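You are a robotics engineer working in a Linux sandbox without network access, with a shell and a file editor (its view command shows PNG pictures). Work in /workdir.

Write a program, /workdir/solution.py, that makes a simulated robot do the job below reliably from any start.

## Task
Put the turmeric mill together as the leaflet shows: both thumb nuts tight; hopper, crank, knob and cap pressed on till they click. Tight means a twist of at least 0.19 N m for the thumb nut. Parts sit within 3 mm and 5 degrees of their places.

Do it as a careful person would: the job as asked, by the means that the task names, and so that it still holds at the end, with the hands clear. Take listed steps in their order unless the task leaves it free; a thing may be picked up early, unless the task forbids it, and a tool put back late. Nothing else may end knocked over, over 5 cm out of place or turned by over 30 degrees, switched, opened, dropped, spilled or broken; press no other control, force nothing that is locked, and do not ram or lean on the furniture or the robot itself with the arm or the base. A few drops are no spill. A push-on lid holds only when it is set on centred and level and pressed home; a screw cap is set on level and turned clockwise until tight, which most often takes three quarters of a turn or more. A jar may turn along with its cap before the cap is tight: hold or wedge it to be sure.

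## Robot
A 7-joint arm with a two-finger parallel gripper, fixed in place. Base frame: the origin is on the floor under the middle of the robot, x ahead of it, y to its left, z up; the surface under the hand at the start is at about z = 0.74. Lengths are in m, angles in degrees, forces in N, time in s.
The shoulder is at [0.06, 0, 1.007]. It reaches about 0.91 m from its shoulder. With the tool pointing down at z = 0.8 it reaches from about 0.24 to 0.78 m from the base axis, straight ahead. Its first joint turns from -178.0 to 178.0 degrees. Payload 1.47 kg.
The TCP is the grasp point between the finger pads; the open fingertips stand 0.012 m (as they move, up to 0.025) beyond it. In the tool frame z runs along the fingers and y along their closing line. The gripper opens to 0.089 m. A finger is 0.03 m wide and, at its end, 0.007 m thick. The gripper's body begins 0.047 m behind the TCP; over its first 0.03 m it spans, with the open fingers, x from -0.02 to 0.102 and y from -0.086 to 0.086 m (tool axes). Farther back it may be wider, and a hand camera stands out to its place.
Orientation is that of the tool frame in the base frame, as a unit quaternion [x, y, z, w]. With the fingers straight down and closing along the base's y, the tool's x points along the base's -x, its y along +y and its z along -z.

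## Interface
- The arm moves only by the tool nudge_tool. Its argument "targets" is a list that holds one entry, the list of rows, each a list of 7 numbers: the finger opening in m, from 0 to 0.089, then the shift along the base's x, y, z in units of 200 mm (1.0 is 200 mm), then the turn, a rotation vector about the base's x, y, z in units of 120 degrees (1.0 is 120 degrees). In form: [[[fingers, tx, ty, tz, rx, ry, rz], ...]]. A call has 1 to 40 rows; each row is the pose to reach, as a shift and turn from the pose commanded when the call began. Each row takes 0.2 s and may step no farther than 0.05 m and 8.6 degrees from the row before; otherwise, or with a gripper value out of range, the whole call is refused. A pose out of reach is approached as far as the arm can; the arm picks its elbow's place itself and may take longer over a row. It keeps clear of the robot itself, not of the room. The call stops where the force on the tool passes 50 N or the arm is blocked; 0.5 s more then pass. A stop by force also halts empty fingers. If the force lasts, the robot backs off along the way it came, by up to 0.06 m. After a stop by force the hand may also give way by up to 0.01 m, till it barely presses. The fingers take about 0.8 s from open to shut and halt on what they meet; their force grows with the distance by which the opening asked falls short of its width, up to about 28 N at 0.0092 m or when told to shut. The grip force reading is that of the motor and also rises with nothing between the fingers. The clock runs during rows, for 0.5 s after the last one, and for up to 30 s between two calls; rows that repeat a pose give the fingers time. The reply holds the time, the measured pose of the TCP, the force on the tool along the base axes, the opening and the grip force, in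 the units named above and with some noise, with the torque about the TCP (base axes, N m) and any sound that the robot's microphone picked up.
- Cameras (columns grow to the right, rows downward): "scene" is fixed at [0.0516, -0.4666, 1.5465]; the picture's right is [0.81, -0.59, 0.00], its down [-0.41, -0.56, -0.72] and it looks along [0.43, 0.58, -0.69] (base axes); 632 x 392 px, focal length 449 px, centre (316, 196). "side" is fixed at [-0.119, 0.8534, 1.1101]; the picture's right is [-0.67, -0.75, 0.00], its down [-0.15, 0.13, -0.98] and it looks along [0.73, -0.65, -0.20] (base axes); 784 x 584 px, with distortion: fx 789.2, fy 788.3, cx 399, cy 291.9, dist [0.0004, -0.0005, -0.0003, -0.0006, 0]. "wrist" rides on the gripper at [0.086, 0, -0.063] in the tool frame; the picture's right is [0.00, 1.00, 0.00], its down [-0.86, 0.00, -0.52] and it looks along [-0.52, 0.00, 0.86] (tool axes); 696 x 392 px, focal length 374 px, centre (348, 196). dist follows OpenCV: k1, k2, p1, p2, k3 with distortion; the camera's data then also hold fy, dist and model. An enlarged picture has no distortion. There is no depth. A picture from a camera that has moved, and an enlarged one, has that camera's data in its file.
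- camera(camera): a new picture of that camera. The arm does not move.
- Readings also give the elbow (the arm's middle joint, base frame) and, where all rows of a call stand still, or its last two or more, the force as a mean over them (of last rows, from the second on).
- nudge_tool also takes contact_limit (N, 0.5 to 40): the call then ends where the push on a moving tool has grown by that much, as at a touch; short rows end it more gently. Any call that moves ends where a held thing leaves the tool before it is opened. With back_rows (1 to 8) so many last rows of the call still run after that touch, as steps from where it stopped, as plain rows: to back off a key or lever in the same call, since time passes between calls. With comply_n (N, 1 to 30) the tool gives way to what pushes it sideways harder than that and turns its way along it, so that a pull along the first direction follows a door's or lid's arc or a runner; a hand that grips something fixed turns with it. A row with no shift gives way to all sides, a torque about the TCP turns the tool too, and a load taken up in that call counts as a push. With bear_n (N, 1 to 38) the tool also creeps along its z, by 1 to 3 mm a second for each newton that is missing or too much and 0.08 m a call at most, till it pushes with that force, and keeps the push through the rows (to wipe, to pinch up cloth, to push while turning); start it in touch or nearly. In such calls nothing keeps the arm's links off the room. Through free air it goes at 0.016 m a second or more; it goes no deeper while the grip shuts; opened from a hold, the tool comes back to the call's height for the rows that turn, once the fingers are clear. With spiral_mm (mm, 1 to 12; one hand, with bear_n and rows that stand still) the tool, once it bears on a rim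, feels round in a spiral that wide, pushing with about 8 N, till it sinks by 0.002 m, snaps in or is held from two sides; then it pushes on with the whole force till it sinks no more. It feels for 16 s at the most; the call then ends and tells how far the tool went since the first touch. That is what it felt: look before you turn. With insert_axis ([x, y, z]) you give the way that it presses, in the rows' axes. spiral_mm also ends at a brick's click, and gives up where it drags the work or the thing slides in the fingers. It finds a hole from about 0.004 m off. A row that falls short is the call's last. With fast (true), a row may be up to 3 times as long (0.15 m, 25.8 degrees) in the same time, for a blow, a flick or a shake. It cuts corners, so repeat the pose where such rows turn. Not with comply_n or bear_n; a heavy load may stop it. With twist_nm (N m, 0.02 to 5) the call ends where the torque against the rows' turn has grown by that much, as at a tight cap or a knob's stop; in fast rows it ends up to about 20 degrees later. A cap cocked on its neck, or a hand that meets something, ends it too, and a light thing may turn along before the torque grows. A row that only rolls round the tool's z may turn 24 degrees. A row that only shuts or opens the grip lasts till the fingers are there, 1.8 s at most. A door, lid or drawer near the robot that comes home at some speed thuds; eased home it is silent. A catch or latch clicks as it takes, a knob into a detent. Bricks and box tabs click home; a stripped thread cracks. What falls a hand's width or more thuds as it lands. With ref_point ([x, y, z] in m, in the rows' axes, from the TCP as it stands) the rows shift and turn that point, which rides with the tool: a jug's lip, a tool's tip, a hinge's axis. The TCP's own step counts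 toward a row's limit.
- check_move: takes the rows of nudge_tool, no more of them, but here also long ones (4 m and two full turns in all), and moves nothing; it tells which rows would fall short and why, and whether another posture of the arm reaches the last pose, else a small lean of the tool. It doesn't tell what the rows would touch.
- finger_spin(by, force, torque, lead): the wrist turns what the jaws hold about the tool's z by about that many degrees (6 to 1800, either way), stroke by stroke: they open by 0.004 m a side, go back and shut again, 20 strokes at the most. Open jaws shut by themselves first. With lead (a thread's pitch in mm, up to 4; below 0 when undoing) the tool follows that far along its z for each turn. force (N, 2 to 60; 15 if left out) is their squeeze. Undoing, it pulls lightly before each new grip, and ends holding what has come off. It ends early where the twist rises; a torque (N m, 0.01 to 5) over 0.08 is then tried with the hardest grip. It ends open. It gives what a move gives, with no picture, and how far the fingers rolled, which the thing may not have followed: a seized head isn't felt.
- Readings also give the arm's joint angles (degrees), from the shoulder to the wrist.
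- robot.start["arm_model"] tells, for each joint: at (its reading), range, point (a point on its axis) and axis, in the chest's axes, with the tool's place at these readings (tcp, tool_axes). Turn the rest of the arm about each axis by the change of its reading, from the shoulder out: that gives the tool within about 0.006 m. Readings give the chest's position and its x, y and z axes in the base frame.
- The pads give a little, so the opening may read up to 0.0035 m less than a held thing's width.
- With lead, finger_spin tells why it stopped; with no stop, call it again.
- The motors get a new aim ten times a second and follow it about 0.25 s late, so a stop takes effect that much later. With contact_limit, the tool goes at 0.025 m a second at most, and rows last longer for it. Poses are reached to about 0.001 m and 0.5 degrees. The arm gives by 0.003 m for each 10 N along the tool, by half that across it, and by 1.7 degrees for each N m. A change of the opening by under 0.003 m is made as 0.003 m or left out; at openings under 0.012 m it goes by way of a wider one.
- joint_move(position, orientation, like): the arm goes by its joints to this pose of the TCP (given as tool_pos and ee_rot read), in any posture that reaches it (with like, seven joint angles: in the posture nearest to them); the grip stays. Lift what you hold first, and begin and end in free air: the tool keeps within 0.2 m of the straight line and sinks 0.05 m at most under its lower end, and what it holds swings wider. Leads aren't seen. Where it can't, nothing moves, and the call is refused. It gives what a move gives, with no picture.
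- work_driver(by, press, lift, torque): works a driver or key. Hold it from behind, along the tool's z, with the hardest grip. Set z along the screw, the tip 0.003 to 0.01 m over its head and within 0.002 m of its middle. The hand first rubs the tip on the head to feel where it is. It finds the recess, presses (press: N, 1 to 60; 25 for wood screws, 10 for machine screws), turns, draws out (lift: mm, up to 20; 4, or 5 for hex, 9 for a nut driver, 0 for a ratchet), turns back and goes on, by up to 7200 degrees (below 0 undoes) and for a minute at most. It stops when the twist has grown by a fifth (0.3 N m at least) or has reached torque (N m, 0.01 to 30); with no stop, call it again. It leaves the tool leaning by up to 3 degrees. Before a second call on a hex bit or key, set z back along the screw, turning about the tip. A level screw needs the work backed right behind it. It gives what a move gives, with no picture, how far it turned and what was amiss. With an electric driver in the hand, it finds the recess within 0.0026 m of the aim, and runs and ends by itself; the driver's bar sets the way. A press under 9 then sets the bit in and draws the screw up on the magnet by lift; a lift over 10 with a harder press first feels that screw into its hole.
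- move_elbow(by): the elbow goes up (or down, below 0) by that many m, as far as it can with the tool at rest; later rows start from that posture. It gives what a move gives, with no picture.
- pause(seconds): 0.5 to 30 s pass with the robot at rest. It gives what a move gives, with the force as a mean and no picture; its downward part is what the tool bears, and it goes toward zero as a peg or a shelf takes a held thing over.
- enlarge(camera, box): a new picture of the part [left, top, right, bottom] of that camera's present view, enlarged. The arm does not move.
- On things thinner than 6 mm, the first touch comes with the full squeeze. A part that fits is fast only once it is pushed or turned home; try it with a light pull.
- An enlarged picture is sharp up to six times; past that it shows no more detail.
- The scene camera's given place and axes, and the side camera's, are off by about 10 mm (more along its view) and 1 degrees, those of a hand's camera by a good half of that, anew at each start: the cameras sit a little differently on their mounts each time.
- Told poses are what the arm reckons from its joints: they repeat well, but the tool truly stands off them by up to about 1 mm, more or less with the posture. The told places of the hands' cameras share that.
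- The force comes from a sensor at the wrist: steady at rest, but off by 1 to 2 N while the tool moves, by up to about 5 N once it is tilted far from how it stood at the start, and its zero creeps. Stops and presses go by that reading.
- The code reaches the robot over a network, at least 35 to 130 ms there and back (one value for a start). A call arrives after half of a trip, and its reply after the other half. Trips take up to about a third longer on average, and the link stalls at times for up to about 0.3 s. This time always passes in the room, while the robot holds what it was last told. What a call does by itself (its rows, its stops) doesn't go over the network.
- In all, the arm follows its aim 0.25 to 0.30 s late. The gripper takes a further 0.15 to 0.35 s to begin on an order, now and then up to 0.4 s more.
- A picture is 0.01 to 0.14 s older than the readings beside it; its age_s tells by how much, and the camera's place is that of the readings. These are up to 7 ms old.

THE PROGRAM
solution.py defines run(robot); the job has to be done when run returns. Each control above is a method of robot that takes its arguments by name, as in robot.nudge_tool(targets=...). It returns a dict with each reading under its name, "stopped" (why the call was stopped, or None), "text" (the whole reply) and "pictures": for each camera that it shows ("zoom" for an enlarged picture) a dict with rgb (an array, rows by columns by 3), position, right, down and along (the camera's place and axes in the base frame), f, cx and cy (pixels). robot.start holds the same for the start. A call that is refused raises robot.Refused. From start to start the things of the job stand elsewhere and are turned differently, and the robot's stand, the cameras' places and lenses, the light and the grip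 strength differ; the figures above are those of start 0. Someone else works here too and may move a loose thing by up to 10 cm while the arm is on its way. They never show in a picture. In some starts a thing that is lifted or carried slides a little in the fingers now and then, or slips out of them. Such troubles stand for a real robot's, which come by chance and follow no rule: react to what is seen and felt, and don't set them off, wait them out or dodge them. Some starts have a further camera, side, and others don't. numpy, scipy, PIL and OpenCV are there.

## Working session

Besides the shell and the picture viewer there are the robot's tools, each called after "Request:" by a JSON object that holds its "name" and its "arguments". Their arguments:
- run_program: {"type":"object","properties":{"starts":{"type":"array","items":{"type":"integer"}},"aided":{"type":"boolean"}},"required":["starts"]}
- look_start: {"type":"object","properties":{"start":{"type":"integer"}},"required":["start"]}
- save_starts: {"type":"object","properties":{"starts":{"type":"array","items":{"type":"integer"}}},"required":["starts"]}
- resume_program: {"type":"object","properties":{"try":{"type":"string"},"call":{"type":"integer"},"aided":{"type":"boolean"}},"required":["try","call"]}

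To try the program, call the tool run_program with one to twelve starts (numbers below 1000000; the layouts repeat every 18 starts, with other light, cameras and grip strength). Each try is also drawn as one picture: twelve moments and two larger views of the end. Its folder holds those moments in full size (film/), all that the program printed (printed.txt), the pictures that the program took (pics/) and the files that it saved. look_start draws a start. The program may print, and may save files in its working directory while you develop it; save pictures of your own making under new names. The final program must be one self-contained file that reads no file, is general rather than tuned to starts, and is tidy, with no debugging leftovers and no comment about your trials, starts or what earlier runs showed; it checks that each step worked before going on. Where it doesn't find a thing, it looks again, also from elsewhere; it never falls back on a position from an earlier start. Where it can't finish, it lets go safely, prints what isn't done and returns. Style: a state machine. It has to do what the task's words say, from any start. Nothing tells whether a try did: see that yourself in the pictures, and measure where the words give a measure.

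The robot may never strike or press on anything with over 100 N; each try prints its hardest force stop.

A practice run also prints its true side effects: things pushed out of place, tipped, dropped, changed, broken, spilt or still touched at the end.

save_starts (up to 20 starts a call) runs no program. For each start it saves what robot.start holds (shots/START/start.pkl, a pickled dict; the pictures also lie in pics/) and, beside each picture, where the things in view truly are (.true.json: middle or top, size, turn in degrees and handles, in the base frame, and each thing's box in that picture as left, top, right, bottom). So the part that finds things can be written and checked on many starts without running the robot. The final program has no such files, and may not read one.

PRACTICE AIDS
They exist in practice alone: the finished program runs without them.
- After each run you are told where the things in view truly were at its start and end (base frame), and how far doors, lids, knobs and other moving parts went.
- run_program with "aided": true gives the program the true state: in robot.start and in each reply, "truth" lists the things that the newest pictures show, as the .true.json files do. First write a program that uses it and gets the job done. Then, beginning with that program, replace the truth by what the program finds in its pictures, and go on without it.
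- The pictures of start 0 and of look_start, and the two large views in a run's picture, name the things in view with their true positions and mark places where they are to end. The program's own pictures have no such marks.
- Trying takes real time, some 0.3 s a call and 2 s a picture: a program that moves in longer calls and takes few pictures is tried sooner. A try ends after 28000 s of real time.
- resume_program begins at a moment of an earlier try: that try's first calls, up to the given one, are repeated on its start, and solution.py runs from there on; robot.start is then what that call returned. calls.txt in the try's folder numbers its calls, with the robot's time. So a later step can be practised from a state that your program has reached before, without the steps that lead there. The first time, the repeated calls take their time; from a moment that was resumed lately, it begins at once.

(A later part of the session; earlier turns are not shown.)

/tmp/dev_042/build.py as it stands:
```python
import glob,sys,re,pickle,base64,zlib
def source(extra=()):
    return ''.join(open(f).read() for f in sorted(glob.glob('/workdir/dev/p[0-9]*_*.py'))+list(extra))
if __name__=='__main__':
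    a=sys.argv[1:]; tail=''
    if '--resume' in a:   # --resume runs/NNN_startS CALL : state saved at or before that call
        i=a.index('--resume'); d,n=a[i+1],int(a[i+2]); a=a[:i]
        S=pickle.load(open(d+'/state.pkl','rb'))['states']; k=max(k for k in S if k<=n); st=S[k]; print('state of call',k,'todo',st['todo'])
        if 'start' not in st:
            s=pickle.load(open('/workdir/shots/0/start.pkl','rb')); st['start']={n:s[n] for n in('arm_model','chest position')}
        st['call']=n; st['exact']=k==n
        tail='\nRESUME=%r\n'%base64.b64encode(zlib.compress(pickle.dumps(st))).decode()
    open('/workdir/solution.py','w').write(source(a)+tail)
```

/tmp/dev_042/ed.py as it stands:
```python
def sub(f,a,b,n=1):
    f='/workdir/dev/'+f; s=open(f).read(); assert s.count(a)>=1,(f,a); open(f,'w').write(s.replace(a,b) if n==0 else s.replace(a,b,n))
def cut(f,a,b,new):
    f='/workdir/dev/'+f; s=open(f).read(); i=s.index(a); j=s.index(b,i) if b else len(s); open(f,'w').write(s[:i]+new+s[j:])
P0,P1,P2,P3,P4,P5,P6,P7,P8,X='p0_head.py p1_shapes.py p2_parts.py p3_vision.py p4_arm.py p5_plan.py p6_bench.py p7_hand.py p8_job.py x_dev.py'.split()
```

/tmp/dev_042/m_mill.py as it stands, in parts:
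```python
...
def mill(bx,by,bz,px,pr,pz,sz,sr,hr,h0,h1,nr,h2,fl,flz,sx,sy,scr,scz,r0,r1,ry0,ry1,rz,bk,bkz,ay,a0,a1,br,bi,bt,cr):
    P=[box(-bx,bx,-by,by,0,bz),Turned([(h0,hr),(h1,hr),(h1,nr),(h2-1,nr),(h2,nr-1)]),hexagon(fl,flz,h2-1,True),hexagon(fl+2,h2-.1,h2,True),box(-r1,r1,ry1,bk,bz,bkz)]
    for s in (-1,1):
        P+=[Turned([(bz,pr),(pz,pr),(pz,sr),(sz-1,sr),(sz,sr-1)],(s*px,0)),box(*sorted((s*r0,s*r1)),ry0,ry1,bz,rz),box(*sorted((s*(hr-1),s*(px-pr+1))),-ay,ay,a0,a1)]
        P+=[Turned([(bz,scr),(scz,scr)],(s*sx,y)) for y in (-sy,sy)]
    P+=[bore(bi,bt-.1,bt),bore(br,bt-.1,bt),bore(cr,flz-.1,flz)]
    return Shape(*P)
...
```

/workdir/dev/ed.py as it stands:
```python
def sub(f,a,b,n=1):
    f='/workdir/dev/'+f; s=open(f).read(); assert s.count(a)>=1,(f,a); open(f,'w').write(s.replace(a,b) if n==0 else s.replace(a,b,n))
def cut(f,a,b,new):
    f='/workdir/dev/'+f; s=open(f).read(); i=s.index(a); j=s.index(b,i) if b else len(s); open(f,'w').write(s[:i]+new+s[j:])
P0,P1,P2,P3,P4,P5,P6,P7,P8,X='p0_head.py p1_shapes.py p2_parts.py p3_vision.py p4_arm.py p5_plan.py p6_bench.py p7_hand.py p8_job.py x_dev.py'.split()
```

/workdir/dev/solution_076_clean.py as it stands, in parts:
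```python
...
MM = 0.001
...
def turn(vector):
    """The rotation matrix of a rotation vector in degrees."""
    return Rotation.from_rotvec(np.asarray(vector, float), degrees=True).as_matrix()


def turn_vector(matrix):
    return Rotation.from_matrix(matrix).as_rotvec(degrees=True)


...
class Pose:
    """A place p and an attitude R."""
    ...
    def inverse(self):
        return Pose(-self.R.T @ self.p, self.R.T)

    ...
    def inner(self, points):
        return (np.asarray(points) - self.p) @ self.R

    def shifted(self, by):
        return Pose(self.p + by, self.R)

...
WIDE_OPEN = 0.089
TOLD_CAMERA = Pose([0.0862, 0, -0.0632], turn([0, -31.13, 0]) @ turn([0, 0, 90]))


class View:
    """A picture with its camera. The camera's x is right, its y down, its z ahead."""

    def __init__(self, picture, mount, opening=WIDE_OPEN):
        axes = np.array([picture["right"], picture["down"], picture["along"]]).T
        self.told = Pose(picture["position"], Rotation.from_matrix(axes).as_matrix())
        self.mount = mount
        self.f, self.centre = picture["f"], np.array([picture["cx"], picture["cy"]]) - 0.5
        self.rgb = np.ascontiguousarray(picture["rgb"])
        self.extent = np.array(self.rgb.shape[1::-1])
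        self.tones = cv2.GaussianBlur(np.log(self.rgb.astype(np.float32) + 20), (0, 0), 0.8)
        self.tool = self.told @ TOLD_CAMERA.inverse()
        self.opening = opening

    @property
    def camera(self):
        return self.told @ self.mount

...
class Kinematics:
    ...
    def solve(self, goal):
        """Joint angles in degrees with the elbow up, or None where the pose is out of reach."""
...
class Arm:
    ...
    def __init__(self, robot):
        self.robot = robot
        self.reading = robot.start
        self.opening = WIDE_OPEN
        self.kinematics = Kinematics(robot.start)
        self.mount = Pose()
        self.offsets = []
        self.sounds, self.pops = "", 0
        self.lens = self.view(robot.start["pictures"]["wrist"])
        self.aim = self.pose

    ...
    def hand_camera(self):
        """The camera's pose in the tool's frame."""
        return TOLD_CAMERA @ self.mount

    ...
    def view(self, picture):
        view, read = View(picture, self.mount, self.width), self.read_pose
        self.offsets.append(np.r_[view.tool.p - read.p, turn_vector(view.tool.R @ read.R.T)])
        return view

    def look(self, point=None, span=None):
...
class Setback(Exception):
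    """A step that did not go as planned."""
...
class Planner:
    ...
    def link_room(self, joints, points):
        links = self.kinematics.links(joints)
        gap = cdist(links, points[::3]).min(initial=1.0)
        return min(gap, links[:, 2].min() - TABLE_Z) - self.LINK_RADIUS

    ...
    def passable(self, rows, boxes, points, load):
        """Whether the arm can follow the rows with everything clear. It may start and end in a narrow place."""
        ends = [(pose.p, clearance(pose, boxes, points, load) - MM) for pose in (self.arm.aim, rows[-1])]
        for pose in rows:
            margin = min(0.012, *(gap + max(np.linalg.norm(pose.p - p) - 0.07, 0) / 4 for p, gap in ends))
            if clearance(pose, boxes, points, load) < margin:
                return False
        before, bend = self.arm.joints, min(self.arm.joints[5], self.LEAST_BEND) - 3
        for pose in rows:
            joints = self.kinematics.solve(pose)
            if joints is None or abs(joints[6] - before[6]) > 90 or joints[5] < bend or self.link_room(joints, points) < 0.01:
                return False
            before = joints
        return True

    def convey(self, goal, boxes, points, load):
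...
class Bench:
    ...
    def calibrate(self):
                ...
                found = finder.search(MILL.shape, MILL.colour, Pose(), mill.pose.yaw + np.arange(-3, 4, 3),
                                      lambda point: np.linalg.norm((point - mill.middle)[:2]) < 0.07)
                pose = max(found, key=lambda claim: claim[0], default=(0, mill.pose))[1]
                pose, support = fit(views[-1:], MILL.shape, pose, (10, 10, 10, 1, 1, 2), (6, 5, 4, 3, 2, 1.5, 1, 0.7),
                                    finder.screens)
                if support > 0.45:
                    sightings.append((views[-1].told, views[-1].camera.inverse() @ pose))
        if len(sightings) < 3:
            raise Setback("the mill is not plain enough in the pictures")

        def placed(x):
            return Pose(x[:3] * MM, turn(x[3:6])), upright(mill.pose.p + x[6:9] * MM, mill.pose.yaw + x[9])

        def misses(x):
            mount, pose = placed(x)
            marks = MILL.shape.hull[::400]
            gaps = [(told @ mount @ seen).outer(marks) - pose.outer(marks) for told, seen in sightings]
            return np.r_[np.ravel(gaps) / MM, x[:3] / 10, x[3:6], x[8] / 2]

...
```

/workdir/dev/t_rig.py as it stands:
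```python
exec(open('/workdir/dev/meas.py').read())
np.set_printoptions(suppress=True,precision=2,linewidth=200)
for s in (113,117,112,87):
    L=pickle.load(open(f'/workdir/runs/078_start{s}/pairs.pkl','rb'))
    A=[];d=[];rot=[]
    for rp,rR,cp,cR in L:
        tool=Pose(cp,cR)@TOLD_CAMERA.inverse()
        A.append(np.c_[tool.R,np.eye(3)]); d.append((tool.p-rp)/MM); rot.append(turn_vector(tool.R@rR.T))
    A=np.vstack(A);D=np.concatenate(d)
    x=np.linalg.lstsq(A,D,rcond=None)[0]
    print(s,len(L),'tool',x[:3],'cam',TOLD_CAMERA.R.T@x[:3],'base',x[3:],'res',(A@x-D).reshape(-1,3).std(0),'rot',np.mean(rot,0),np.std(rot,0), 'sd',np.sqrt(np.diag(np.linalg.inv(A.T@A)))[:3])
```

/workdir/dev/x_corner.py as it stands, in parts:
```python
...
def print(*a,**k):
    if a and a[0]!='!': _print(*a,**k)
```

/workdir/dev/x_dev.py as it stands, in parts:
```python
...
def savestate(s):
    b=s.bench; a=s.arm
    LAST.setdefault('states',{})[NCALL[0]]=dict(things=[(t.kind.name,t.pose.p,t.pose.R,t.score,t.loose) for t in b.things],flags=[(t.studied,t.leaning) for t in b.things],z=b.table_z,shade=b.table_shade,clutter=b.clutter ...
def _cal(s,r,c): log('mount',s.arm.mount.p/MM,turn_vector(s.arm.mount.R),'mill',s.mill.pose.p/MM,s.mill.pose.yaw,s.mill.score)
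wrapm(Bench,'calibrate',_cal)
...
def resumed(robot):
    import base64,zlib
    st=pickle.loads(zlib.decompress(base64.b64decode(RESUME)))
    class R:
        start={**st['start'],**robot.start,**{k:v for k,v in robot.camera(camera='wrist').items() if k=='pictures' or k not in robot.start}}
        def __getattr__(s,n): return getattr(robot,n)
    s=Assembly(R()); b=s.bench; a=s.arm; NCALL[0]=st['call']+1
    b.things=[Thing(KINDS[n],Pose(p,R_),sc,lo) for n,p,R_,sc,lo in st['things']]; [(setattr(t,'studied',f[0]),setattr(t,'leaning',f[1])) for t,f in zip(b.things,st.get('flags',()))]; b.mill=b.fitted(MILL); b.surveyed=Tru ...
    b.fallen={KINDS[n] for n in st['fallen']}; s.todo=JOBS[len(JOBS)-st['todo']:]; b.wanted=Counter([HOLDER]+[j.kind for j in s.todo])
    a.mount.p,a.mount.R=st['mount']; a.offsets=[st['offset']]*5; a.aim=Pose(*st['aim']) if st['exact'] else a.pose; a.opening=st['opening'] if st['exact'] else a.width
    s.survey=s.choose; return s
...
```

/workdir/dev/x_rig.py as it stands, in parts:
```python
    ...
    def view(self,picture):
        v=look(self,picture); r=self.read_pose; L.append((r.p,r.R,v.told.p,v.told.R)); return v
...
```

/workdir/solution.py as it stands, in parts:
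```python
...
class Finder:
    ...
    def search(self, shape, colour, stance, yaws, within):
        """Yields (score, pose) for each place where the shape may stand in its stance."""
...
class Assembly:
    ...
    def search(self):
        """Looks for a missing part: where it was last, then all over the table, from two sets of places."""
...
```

```bash
cd /workdir && python3 - <<'E'
exec(open('/workdir/dev/ed.py').read())
sub(P3,'''TOLD_CAMERA = Pose([0.0862, 0, -0.0632], turn([0, -31.13, 0]) @ turn([0, 0, 90]))
''','''BRACKET = Pose([0.0862, 0, -0.0632], turn([0, -31.13, 0]) @ turn([0, 0, 90]))
''')
sub(P3,'''    """A picture with its camera. The camera's x is right, its y down, its z ahead."""

    def __init__(self, picture, mount, opening=WIDE_OPEN):''','''    """A picture with its camera. The camera's x is right, its y down, its z ahead.

    The bracket leads from the tool to where the camera is told to be, and the mount from there to where it is.
    """

    def __init__(self, picture, mount, opening=WIDE_OPEN, bracket=BRACKET):''')
sub(P3,'self.told @ TOLD_CAMERA.inverse()','self.told @ bracket.inverse()')
sub(P4,'''        self.mount = Pose()
        self.offsets = []
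''','''        self.bracket, self.mount = BRACKET, Pose()
        self.offsets, self.downs = [], []
''')
sub(P4,'return TOLD_CAMERA @ self.mount','return self.bracket @ self.mount')
sub(P4,'''        view, read = View(picture, self.mount, self.width), self.read_pose
        self.offsets.append(np.r_[view.tool.p - read.p, turn_vector(view.tool.R @ read.R.T)])
        return view
''','''        view, read = View(picture, self.mount, self.width, self.bracket), self.read_pose
        self.offsets.append(np.r_[view.tool.p - read.p, turn_vector(view.tool.R @ read.R.T)])
        self.downs.append(np.r_[view.told.R[:, 1], 0, 0, 0])
        return view

    def fit_bracket(self):
        """The camera may be told to sit higher or lower than usual. Then a share of the offsets turns with the hand."""
        spread, before = self.downs - np.mean(self.downs, 0), self.pose
        lower = (spread * self.offsets).sum() / (spread ** 2).sum()
        if abs(lower) > 0.3 * MM:
            self.bracket = self.bracket @ Pose([0, lower, 0])
            self.offsets = list(self.offsets - lower * np.array(self.downs))
            self.aim = self.aim.shifted(self.pose.p - before.p)
''')
sub(P6,'''            raise Setback("the mill is not plain enough in the pictures")
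''','''            raise Setback("the mill is not plain enough in the pictures")
        arm.fit_bracket()
''')
sub(P5,'''        before, bend = self.arm.joints, min(self.arm.joints[5], self.LEAST_BEND) - 3
        for pose in rows:
            joints = self.kinematics.solve(pose)
            if joints is None or abs(joints[6] - before[6]) > 90 or joints[5] < bend or self.link_room(joints, points) < 0.01:
                return False
''','''        before, bend = self.arm.joints, min(self.arm.joints[5], self.LEAST_BEND) - 3
        for pose in rows:
            joints = self.kinematics.solve(pose)
            if joints is None or abs(joints[6] - before[6]) > 90 or joints[5] < bend:
                return False
            if self.link_room(joints, points) < 0.01:
                return False
''')
sub(X,"s.mill.pose.yaw,s.mill.score)","s.mill.pose.yaw,s.mill.score,'bracket',BRACKET.inner(s.arm.bracket.p)[1]/MM)")
sub(X,"offset=np.median(a.offsets,0),","offset=np.median(a.offsets,0),bracket=a.bracket.p,")
sub(X,"a.offsets=[st['offset']]*5;","a.offsets=[st['offset']]*5; a.bracket=Pose(st.get('bracket',BRACKET.p),BRACKET.R);")
E
sed -i 's/TOLD_CAMERA/BRACKET/g' dev/t_rig.py; cat >> dev/t_rig.py <<'E'
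    D=np.array([x[3][:,1] for x in L]); S=D-D.mean(0); print('   one dof',(S*np.array(d)).sum()/(S**2).sum())
E
python3 dev/t_rig.py | grep -v res; grep -n TOLD_CAMERA dev/p*.py dev/x_dev.py; python3 dev/build.py dev/x_dev.py
```

```text
   one dof -3.0768679050652663
   one dof -2.3317704601145164
   one dof -0.005369458364224675
   one dof -0.4303648417639444
```

Request:
{"name": "run_program", "arguments": {"starts": [113,117]}}

```text
start 113: the program ran to its end; ended at 1136 s after 546 calls; force stops 0; side effects: none; picture: runs/080_start113/film.png
truly, at the start (base frame, m): catch scoop middle [0.556, 0.185, 0.757], turned 114.0 degrees; six-sided ring burr middle [0.435, 0.008, 0.757], turned 66.0 degrees; mill spindle middle [0.554, 0.32, 0.808], turned -78.0 degrees; brass spacer middle [0.694, 0.202, 0.746], turned -8.0 degrees; cone burr middle [0.705, 0.285, 0.753], turned 64.0 degrees; feed auger middle [0.702, 0.072, 0.75], turned 151.0 degrees; bearing bridge middle [0.498, -0.248, 0.745], turned 65.0 degrees; flanged bush middle [0.506, 0.061, 0.749], turned 40.0 degrees; fineness ring middle [0.625, -0.113, 0.745], turned -65.0 degrees; brass hopper middle [0.767, -0.393, 0.762], turned -8.0 degrees; thumb nut middle [0.697, 0.15, 0.747], turned 142.0 degrees; thumb nut middle [0.709, -0.006, 0.747], turned -170.0 degrees; mill crank middle [0.773, -0.003, 0.752], turned 84.0 degrees; crank knob middle [0.642, -0.347, 0.753], turned -106.0 degrees; red spindle cap middle [0.691, -0.257, 0.747], turned 122.0 degrees
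truly, at the end (base frame, m): catch scoop middle [0.597, 0.025, 0.767], turned -90.0 degrees; six-sided ring burr middle [0.618, 0.025, 0.819], turned 150.0 degrees; mill spindle middle [0.618, 0.024, 0.861], turned -18.0 degrees; brass spacer middle [0.618, 0.025, 0.814], turned 34.0 degrees; cone burr middle [0.618, 0.025, 0.833], turned 99.0 degrees; feed auger middle [0.618, 0.025, 0.857], turned -114.0 degrees; bearing bridge middle [0.618, 0.025, 0.879], turned -90.0 degrees; flanged bush middle [0.618, 0.024, 0.884], turned 135.0 degrees; fineness ring middle [0.618, 0.024, 0.898], turned 117.0 degrees; brass hopper middle [0.618, 0.025, 0.842], turned 66.0 degrees; thumb nut middle [0.618, 0.075, 0.891], turned -103.0 degrees; thumb nut middle [0.618, -0.025, 0.891], turned 95.0 degrees; mill crank middle [0.618, -0.008, 0.916], turned -90.0 degrees; crank knob middle [0.618, -0.043, 0.931], turned 180.0 degrees; red spindle cap middle [0.619, 0.024, 0.924], turned -134.0 degrees
The mill is put together.

start 117: the program ran to its end; ended at 1307 s after 642 calls; force stops 0; side effects: none; picture: runs/080_start117/film.png
truly, at the start (base frame, m): catch scoop middle [0.531, 0.39, 0.757], turned 42.0 degrees; six-sided ring burr middle [0.579, 0.568, 0.757], turned 111.0 degrees; mill spindle middle [0.691, 0.378, 0.808], turned -63.0 degrees; brass spacer middle [0.494, 0.296, 0.746], turned 11.0 degrees; cone burr middle [0.486, 0.209, 0.753], turned 86.0 degrees; feed auger middle [0.67, 0.172, 0.75], turned 172.0 degrees; bearing bridge middle [0.759, -0.136, 0.745], turned -100.0 degrees; flanged bush middle [0.554, -0.127, 0.749], turned 70.0 degrees; fineness ring middle [0.391, 0.073, 0.745], turned 73.0 degrees; brass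 hopper middle [0.724, -0.323, 0.762], turned -177.0 degrees; thumb nut middle [0.707, 0.093, 0.747], turned -123.0 degrees; thumb nut middle [0.657, -0.147, 0.747], turned 94.0 degrees; mill crank middle [0.484, 0.109, 0.752], turned 137.0 degrees; crank knob middle [0.599, -0.348, 0.753], turned -11.0 degrees; red spindle cap middle [0.575, -0.277, 0.747], turned 39.0 degrees
truly, at the end (base frame, m): catch scoop middle [0.598, 0.075, 0.767], turned -90.0 degrees; six-sided ring burr middle [0.618, 0.075, 0.819], turned 90.0 degrees; mill spindle middle [0.618, 0.075, 0.861], turned 2.0 degrees; brass spacer middle [0.618, 0.075, 0.814], turned 61.0 degrees; cone burr middle [0.618, 0.075, 0.833], turned 154.0 degrees; feed auger middle [0.618, 0.075, 0.857], turned -148.0 degrees; bearing bridge middle [0.618, 0.075, 0.879], turned -90.0 degrees; flanged bush middle [0.618, 0.075, 0.884], turned 180.0 degrees; fineness ring middle [0.618, 0.075, 0.898], turned -68.0 degrees; brass hopper middle [0.618, 0.075, 0.842], turned -42.0 degrees; thumb nut middle [0.618, 0.125, 0.891], turned -84.0 degrees; thumb nut middle [0.618, 0.025, 0.891], turned -134.0 degrees; mill crank middle [0.618, 0.043, 0.916], turned -91.0 degrees; crank knob middle [0.617, 0.009, 0.932], turned 180.0 degrees; red spindle cap middle [0.618, 0.075, 0.924], turned 157.0 degrees
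! 368 bridge the bridge slipped out of the fingers
! 399 bridge the bridge slipped out of the fingers
! 499 thumb nut the arm was stopped on its way (stopped in row 28: the held thing left
! 541 thumb nut the arm was stopped on its way (stopped in row 11: the held thing left
The mill is put together.
```

```bash
cd /workdir && cat dev/sm.py | head -40; python3 dev/sm.py 080; for s in 113 117; do grep -h "^mount" runs/080_start$s/log.txt; grep -h "inhand" runs/080_start$s/log.txt | awk -F'[][]' '{print $2}' | awk '{printf "%s,%s ",$1,$3}'; echo; done
```

```text
import sys,re,glob,numpy as np
for d in sorted(glob.glob(f'/workdir/runs/{sys.argv[1]}_*'),key=lambda s:int(s.split('start')[-1])):
    L=open(d+'/log.txt').read()
    F=[np.linalg.norm(np.array(m.split(),float)) for m in re.findall(r'F \[(.*?)\]',L)]
    cur=None; snaps=[]; tw=[]; notes=[]; sights={}
    for l in L.splitlines():
        m=re.match(r'== pick (.*) #',l)
        if m: cur=m[1]
        if 'snap' in l or 'click' in l and 'heard' in l: snaps.append(cur[:3])
        if 'finger' in l and 'twist' in l: tw.append(re.search(r'\[(.*?)\]',l)[1].split()[2])
        if 'sight [' in l: sights[cur]=sights.get(cur,0)+1
        if 'crack' in l or 'thud' in l or 'HIGH' in l or 'take_again' in l or 'turn_crank' in l or 'put_back' in l: notes.append(cur[:6]+':'+re.search('crack|thud|HIGH|take_again|turn_crank|put_back',l)[0])
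    print(d.split('_')[-1],'snaps',','.join(snaps),'twist',tw,'maxF',round(max(F)),'picks',L.count('== pick'),'resight',{k:v for k,v in sights.items() if v>1+(k=='thumb nut')},*notes,re.search(r'cpu \S+ todo \d+',L)[0] if 'END' in L else '')
start113 snaps hop,cra,cap,kno twist ['144.2', '144.9'] maxF 26 picks 20 resight {'thumb nut': 3} knob:turn_crank knob:turn_crank cpu 86.11 todo 0
start117 snaps hop,cra,cap,kno twist ['144.3', '143.6'] maxF 25 picks 24 resight {'fineness ring': 2} thumb :HIGH knob:turn_crank cpu 120.86 todo 0
mount [3.66 9.6  3.61] [ 0.03 -0.26 -0.18] mill [619.24  25.46 740.02] -89.85 0.66 bracket -2.98
0.09,0. -0.15,0. -0.53,0. -0.23,-0.06 -0.,0.16 -0.46,-0. 0.22,0. -0.64,0. 0.27,0.16 0.21,-0. 0.28,-0. -0.39,0. -0.05,0. -0.05,0. -0.01,0. -0.04,0. 0.02,0. 0.22,-0. -0.5,0. -0.13,0.09 0.01,-0. 
mount [-2.7   9.33 10.35] [ 0.07  0.35 -0.  ] mill [618.89  74.44 740.21] -89.91 0.67 bracket -2.26
-0.4,-0.14 0.15,-0. 0.25,0.07 0.59,0.1 0.36,-0. -0.43,0. -0.34,0. 0.03,0.01 -0.34,0. -0.08,-0. -0.05,0. 0.09,0.03 -0.2,0. -0.22,-0. 0.38,0.14 -0.,-0. -0.48,0. -0.04,-2.94 -0.68,0.48 -0.11,-0. 
```

```bash
cd /workdir && python3 dev/build.py && mkdir -p dev/bak080 && cp dev/p?_*.py dev/x_dev.py dev/bak080/ && cp solution.py dev/solution_081_clean.py && python3 - <<'E'
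import ast,re,collections
src=open('/workdir/solution.py').read(); t=ast.parse(src)
words=collections.Counter(re.findall(r'[A-Za-z_]\w*',src))
names=set()
for n in ast.walk(t):
    if isinstance(n,(ast.FunctionDef,ast.ClassDef)): names.add(n.name)
    if isinstance(n,ast.Assign):
        for x in n.targets:
            for y in ast.walk(x):
                if isinstance(y,ast.Name): names.add(y.id)
                if isinstance(y,ast.Attribute): names.add(y.attr)
    if isinstance(n,(ast.Import,ast.ImportFrom)):
        for a in n.names: names.add((a.asname or a.name).split('.')[0])
print('used once:',[n for n in names if words[n]<2])
print('long:',[(i+1,len(l)) for i,l in enumerate(src.splitlines()) if len(l)>124])
print([l.strip() for l in src.splitlines() if re.search(r'\bopen\(|pickle|truth|start \d|TODO|debug',l)])
E
cat dev/p0_head.py; cat dev/p2_parts.py
```

```text
used once: ['__matmul__']
long: [(1103, 125), (1743, 125)]
[]
"""Puts the turmeric mill together as its leaflet shows.

The hand camera does the seeing: drawn shapes are fitted to the edges in its pictures.
A state machine takes the parts in the leaflet's order: find, pick, fit, check.
"""
import contextlib
import copy
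import itertools
import math
from collections import Counter
from dataclasses import dataclass
from functools import cached_property, lru_cache

import cv2
import numpy as np
from scipy.optimize import least_squares
from scipy.spatial import cKDTree
from scipy.spatial.distance import cdist
from scipy.spatial.transform import Rotation

MM = 0.001
TABLE_Z = 0.74
UP = np.array([0.0, 0.0, 1.0])


# ---------------------------------------------------------------- geometry

def unit(v):
    return v / (np.linalg.norm(v, axis=-1, keepdims=True) + 1e-12)


def wrap(angle, period=360.0):
    return (angle + period / 2) % period - period / 2


def turn(vector):
    """The rotation matrix of a rotation vector in degrees."""
    return Rotation.from_rotvec(np.asarray(vector, float), degrees=True).as_matrix()


def turn_vector(matrix):
    return Rotation.from_matrix(matrix).as_rotvec(degrees=True)


def heading(v):
    return math.degrees(math.atan2(v[1], v[0]))


def level(angle):
    """The level unit vector with this heading."""
    return np.array([math.cos(math.radians(angle)), math.sin(math.radians(angle)), 0.0])


def angle_between(a, b):
    return math.degrees(math.atan2(np.linalg.norm(np.cross(a, b)), np.dot(a, b)))


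class Pose:
    """A place p and an attitude R."""

    def __init__(self, p=(0, 0, 0), R=None):
        self.p = np.array(p, float)
        self.R = np.eye(3) if R is None else np.array(R, float)

    def __matmul__(self, other):
        return Pose(self.p + self.R @ other.p, self.R @ other.R)

    def inverse(self):
        return Pose(-self.R.T @ self.p, self.R.T)

    def outer(self, points):
        return np.asarray(points) @ self.R.T + self.p

    def inner(self, points):
        return (np.asarray(points) - self.p) @ self.R

    def shifted(self, by):
        return Pose(self.p + by, self.R)

    def turned(self, vector, about=None):
        about = self.p if about is None else about
        R = turn(vector)
        return Pose(about + R @ (self.p - about), R @ self.R)

    def towards(self, other, share):
        step = turn_vector(other.R @ self.R.T)
        return Pose(self.p + share * (other.p - self.p), turn(share * step) @ self.R)

    def gap(self, other):
        """Distance and angle to another pose."""
        return np.linalg.norm(other.p - self.p), np.linalg.norm(turn_vector(other.R @ self.R.T))

    def near(self, other, distance, angle):
        return np.all(np.array(self.gap(other)) < (distance, angle))

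    @property
    def axis(self):
        return self.R[:, 2]

    @property
    def yaw(self):
        return heading(self.R[:, 0])


def upright(p, yaw=0.0):
    return Pose(p, turn([0, 0, yaw]))


# ---------------------------------------------------------------- the mill and its parts
# The mill's axes, as the leaflet's reader sees it: x to the right, y to the back, z up from the table.

POST_X = 50
PIN_X = 66


def mill_shape():
    pieces = [box(-68.6, 68.6, -47.4, 47.4, 0.8, 9.8), box(-31, 31, 31.4, 36, 9.8, 21.8),
              Turned([(53.9, 27), (80, 27), (80, 24.5), (87.1, 24.5), (88, 23.6)]),
              hexagon(37, 62, 87.6, cut=True), hexagon(39, 87.6, 88, cut=True),
              bore(5.35, 66.3, 66.4), bore(7.35, 66.3, 66.4)]
    for side in (-1, 1):
        pieces += [Turned([(9.8, 8), (133.6, 8), (133.6, 3), (157, 3), (158, 2)], (side * POST_X, 0)),
                   box(side * 28.8 - 2.1, side * 28.8 + 2.1, -39.5, 31.4, 9.8, 17.3),
                   box(side * 34.5 - 8.5, side * 34.5 + 8.5, -6.8, 6.8, 57, 72.9)]
        pieces += [Turned([(9.8, 4.1), (10.6, 4.1)], (side * 59.2, y)) for y in (-37.1, 37.1)]
    return Shape(*pieces)


def leaflet_shape():
    shape = Shape(box(-211, 211, 0, 2, 0, 297), box(-202, 202, -0.01, 0, 7.5, 93), *LEAFLET_PLAN.pieces)
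    shape.hull = MM * np.array([(x, 0, z) for x in np.linspace(-211, 211, 43) for z in np.linspace(0, 297, 31)])
    return shape


def tube(profile, radius):
    return Shape(Turned(profile), bore(radius, profile[0][0], profile[-1][0]))


@dataclass(frozen=True)
class Hold:
    """Where the jaws take a part (mm): about this point, reaching dip below it, turned by a multiple of step.

    Jaws that come askew by some degrees turn the part to their own line as they shut.
    """
    point: tuple
    width: float
    dip: float
    spin: float = 0
    step: float = 15
    askew: float = 0


@dataclass(frozen=True)
class Kind:
    """A kind of part. The first hold is the one for fitting it; period is the turn after which it looks the same.

    tilts are the angles of its axis from the vertical at which it can rest, the one that it comes in first.
    plain is the least share of its edges that a near picture shows when its pose is right.
    A long part is carried higher by sag (mm), as it can slide that far down in the fingers.
    A flat bar has two more holds, for when it has rolled onto its edge or its back.
    """
    name: str
    colour: str
    shape: Shape
    holds: tuple = ()
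    period: float = 0
    tilts: tuple = (0, 90, 180)
    plain: float = 0.45
    sag: float = 0
    bar_holds: tuple = ()

    def stance(self, tilt, spin):
        return resting(self.shape, turn([0, tilt, 0]) @ turn([0, 0, spin]), np.zeros(3))


def resting(shape, R, spot):
    """The pose of a shape with this attitude whose middle is over a spot of the table."""
    middle = R @ shape.middle
    return Pose(spot - [middle[0], middle[1], 0 if R[2, 2] > 0.9999 else (shape.hull @ R[2]).min()], R)


MILL = Kind("mill", "green", mill_shape())
LEAFLET_PLAN = Shape(box(98, 179.5, -0.01, 0, 24.5, 79.4))
LEAFLET_STANCE = Pose([0, 0, 2 * MM], turn([-30, 0, 0]))
LEAFLET = Kind("leaflet", "green", leaflet_shape())
HOLDER = Kind("spindle holder", "wood", Shape(box(-34, 34, -34, 34, 0, 4), box(-21.5, 21.5, -21.5, 21.5, 4, 29.3),
                                              bore(6, 4, 29.3)), period=90, tilts=(0,))
RING_BURR = Kind("ring burr", "dark", Shape(hexagon(36, 0, 34), bore(13.4, 0, 34)),
                 (Hold((0, 0, 29), 36, 7, 90, 60), Hold((0, 0, 24), 41, 7, 0, 60)), period=60, tilts=(0, 90), plain=0.65)
SCOOP = Kind("scoop", "wood", Shape(Block(-26.1, -21.2, -30, 30, 0, 33.6, 2), Block(21.2, 26.1, -30, 30, 0, 33.6, 2),
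                                    Block(-26.1, 26.1, -30, -26, 0, 33.6, 2), Block(-26.1, 26.1, 26, 30, 0, 33.6, 2),
                                    Block(-26.1, 26.1, -30, 30, 0, 2.3, 1.1), box(-21.2, 21.2, -26, 26, 2, 2.4),
                                    Block(-7.1, 7.1, -72.2, -28, 12.8, 26.9, 3.5)),
             (Hold((0, -54, 20), 14, 8, 90, 180), Hold((0, 0, 24), 52, 10, 90, 180), Hold((0, 0, 31), 60, 2.5, 0, 180)),
             period=360, plain=0.55)
SPINDLE = Kind("spindle", "steel", Shape(Turned([(0, 4), (1, 5), (119.5, 5), (119.5, 3.5), (128, 3.5), (129, 2.5)])),
               tuple(Hold((0, 0, z), 10, 14) for z in (100, 65, 25)), tilts=(0, 90), plain=0.5, sag=30)
SPACER = Kind("spacer", "brass", tube([(0.3, 8), (11.7, 8)], 5.35), (Hold((0, 0, 6), 16, 4),), tilts=(0, 90), plain=0.7)
CONE_BURR = Kind("cone burr", "dark", tube([(0, 12.2), (16, 8), (27, 8)], 5.35), (Hold((0, 0, 22), 16, 5),),
                 tilts=(0, 100, 180), plain=0.65)
AUGER = Kind("auger", "orange", Shape(Turned([(0, 7.9), (20, 7.9)]), Turned([(3, 10.5), (16.5, 10.5)]), bore(5.8, 0, 20)),
             (Hold((0, 0, 10), 21, 7),), tilts=(0, 90))
HOPPER = Kind("hopper", "brass", Shape(Turned([(0, 28), (16.5, 28), (35, 37), (43.7, 37)]),
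                                       Turned([(0, 24.9), (16.5, 24.9), (33, 34.1), (43.7, 34.1)], cut=True)),
              (Hold((0, 0, 39), 74, 5),), tilts=(0, 74.5, 180))
BRIDGE = Kind("bridge", "green", Shape(box(-61.9, 61.9, -12.9, 12.9, 0.2, 9.7), bore(8.25, 0.2, 9.7),
                                       bore(3.35, 0.2, 9.7, (-POST_X, 0)), bore(3.35, 0.2, 9.7, (POST_X, 0))),
              tuple(Hold((0, 0, 5), 25.8, 3.5, 0, 180, askew) for askew in (0, -35, 35)), period=180, tilts=(0,),
              bar_holds=(Hold((0, 0, 5), 9.5, 2), Hold((0, 0, 5), 25.8, 3.5)))
BUSH = Kind("bush", "brass", tube([(0, 7.7), (8.9, 7.7), (8.9, 11.5), (17.6, 11.5)], 5.3), (Hold((0, 0, 13.5), 23, 3),),
            tilts=(0, 69, 90, 180), plain=0.75)
THUMB_NUT = Kind("thumb nut", "dark", tube([(0, 7.5), (5.5, 7.5), (5.5, 13), (13.65, 12.25)], 3.4),
                 (Hold((0, 0, 9.5), 25.6, 4),), tilts=(0, 45, 90, 180), plain=0.7)
FINENESS_RING = Kind("fineness ring", "steel", tube([(0.1, 17.5), (10.8, 17.25)], 5.55),
                     (Hold((0, 0, 5.5), 35.2, 3.5),), tilts=(0, 90))
CRANK = Kind("crank", "dark", Shape(Turned([(0.4, 11), (11.2, 11)]), box(9, 73.7, -7, 7, 0.6, 7.9), bore(5.25, 0.4, 11.2),
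                                    Turned([(7.9, 4), (23.1, 4), (24.1, 3)], (PIN_X, 0))),
             (Hold((0, 0, 6), 22, 4, 0, 180), Hold((PIN_X, 0, 16), 8, 7)), period=360, tilts=(0,),
             bar_holds=(Hold((35, 0, 4), 7.3, 1), Hold((35, 0, 4), 14, 4)))
CAP = Kind("cap", "red", Shape(Turned([(0.3, 9), (12.2, 9), (15, 7.2)], smooth=True), bore(3.9, 0.3, 9)),
           (Hold((0, 0, 7), 18, 4),), plain=0.7)
KNOB = Kind("knob", "wood", Shape(Turned([(0, 9), (15, 9), (20.8, 13), (29.8, 13), (34.7, 10.5), (38, 5.5)], smooth=True),
                                  bore(4.7, 0, 15)),
            (Hold((0, 0, 26), 26, 9),), tilts=(90, 79, 0), plain=0.65)


@dataclass(frozen=True)
class Press:
    """Where the fingertips press a part home (mm): this high over its foot, and this far to the front of its axis."""
    top: float
    opening: float = 0
    front: float = 0
    lean: float = 0


@dataclass(frozen=True)
class Peg:
    """The end of a part that others are slipped over, and how far it may stand from its place (mm)."""
    owner: Kind
    shape: Shape
    play: float


SPINDLE_END = Peg(SPINDLE, Shape(Turned([(-15, 5), (-9.5, 5), (-9.5, 3.5), (-1, 3.5), (0, 2.5)])), 7.5)
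FREE_SPINDLE_END = Peg(SPINDLE, SPINDLE_END.shape, 12.5)
CRANK_PIN = Peg(CRANK, Shape(Turned([(-16.2, 4), (-1, 4), (0, 3)])), 2.5)


@dataclass(frozen=True, eq=False)
class Job:
    """One part of the leaflet. Heights are those of the part's foot over the table, in mm.

    The part meets the mill at entry and is let go at release. yaws are the hand's, in the mill's axes.
    """
    kind: Kind
    seat: tuple
    entry: float
    release: float
    peg: Peg = None
    yaws: tuple = (0, 180)
    leans: tuple = (0, 10, 20)
    press: Press = None


JOBS = [
    Job(RING_BURR, (0, 0, 62), 88, 67, yaws=(30, 150, 210, 330)),
    Job(SCOOP, (0, 0.8, 10), 10, 10, yaws=(270,), leans=(15, 25)),
    Job(SPINDLE, (0, 0, 56), 96, 56, yaws=(0, 180, 270), leans=(0, 10, 20, 30, 40)),
    Job(SPACER, (0, 0, 68), 185, 120, FREE_SPINDLE_END),
    Job(CONE_BURR, (0, 0, 80), 185, 105, FREE_SPINDLE_END),
    Job(AUGER, (0, 0, 107), 185, 119, SPINDLE_END),
    Job(HOPPER, (0, 0, 80), 185, 88, press=Press(44.5, front=37, lean=25)),
    Job(BRIDGE, (0, 0, 134), 185, 134, SPINDLE_END),
    Job(BUSH, (0, 0, 135), 185, 135, SPINDLE_END),
    Job(THUMB_NUT, (-POST_X, 0, 144), 158, 149, leans=(0,)),
    Job(THUMB_NUT, (POST_X, 0, 144), 158, 149, leans=(0,)),
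    Job(FINENESS_RING, (0, 0, 153), 185, 153, SPINDLE_END),
    Job(CRANK, (0, 0, 164), 185, 165, SPINDLE_END, yaws=(180, 0), press=Press(12, opening=12)),
    Job(CAP, (0, 0, 176.5), 185, 177, SPINDLE_END, press=Press(15)),
    Job(KNOB, (PIN_X, 0, 172), 188, 173, CRANK_PIN, yaws=(0, 180, 270), press=Press(38)),
]


def quarter_turns(kind, tilt):
    """How often a part has to be turned and put down till it stands upright. The spindle is turned in the hand."""
    return 0 if kind is SPINDLE else round(tilt / 90)


@dataclass(eq=False)
class Thing:
    """Something on the table or on the mill, and how surely it was seen.

    A thing is studied once it was seen from near by and from two sides. A leaning one rests on something else.
    """
    kind: Kind
    pose: Pose
    score: float = 1.0
    loose: bool = True
    studied: bool = False
    leaning: bool = False

    @property
    def shape(self):
        return self.kind.shape

    @property
    def points(self):
        return self.pose.outer(self.shape.hull)

    @property
    def middle(self):
        return self.pose.outer(self.shape.middle)

    @property
    def tilt(self):
        return angle_between(self.pose.axis, UP)

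    @property
    def turns(self):
        """Whether a turn about the vertical shows."""
        return bool(self.kind.period) or abs(self.pose.axis[2]) < 0.9

    @property
    def rolled(self):
        """Whether it is a bar that lies on its edge or its back."""
        return bool(self.kind.bar_holds) and self.tilt > 45 and abs(self.pose.R[2, 0]) < 0.5

    @property
    def trust(self):
        return self.score + 0.25 * self.studied

    @property
    def quarter_turns(self):
        return quarter_turns(self.kind, self.tilt)

    def like(self, other):
        """Of the poses in which it would look the same, the one that is turned most like another."""
        spin = turn_vector(self.pose.R.T @ other.R)[2]
        return self.pose @ upright(np.zeros(3), spin - wrap(spin, self.kind.period or 1))

    def at(self, pose):
        return Thing(self.kind, pose, self.score)
```

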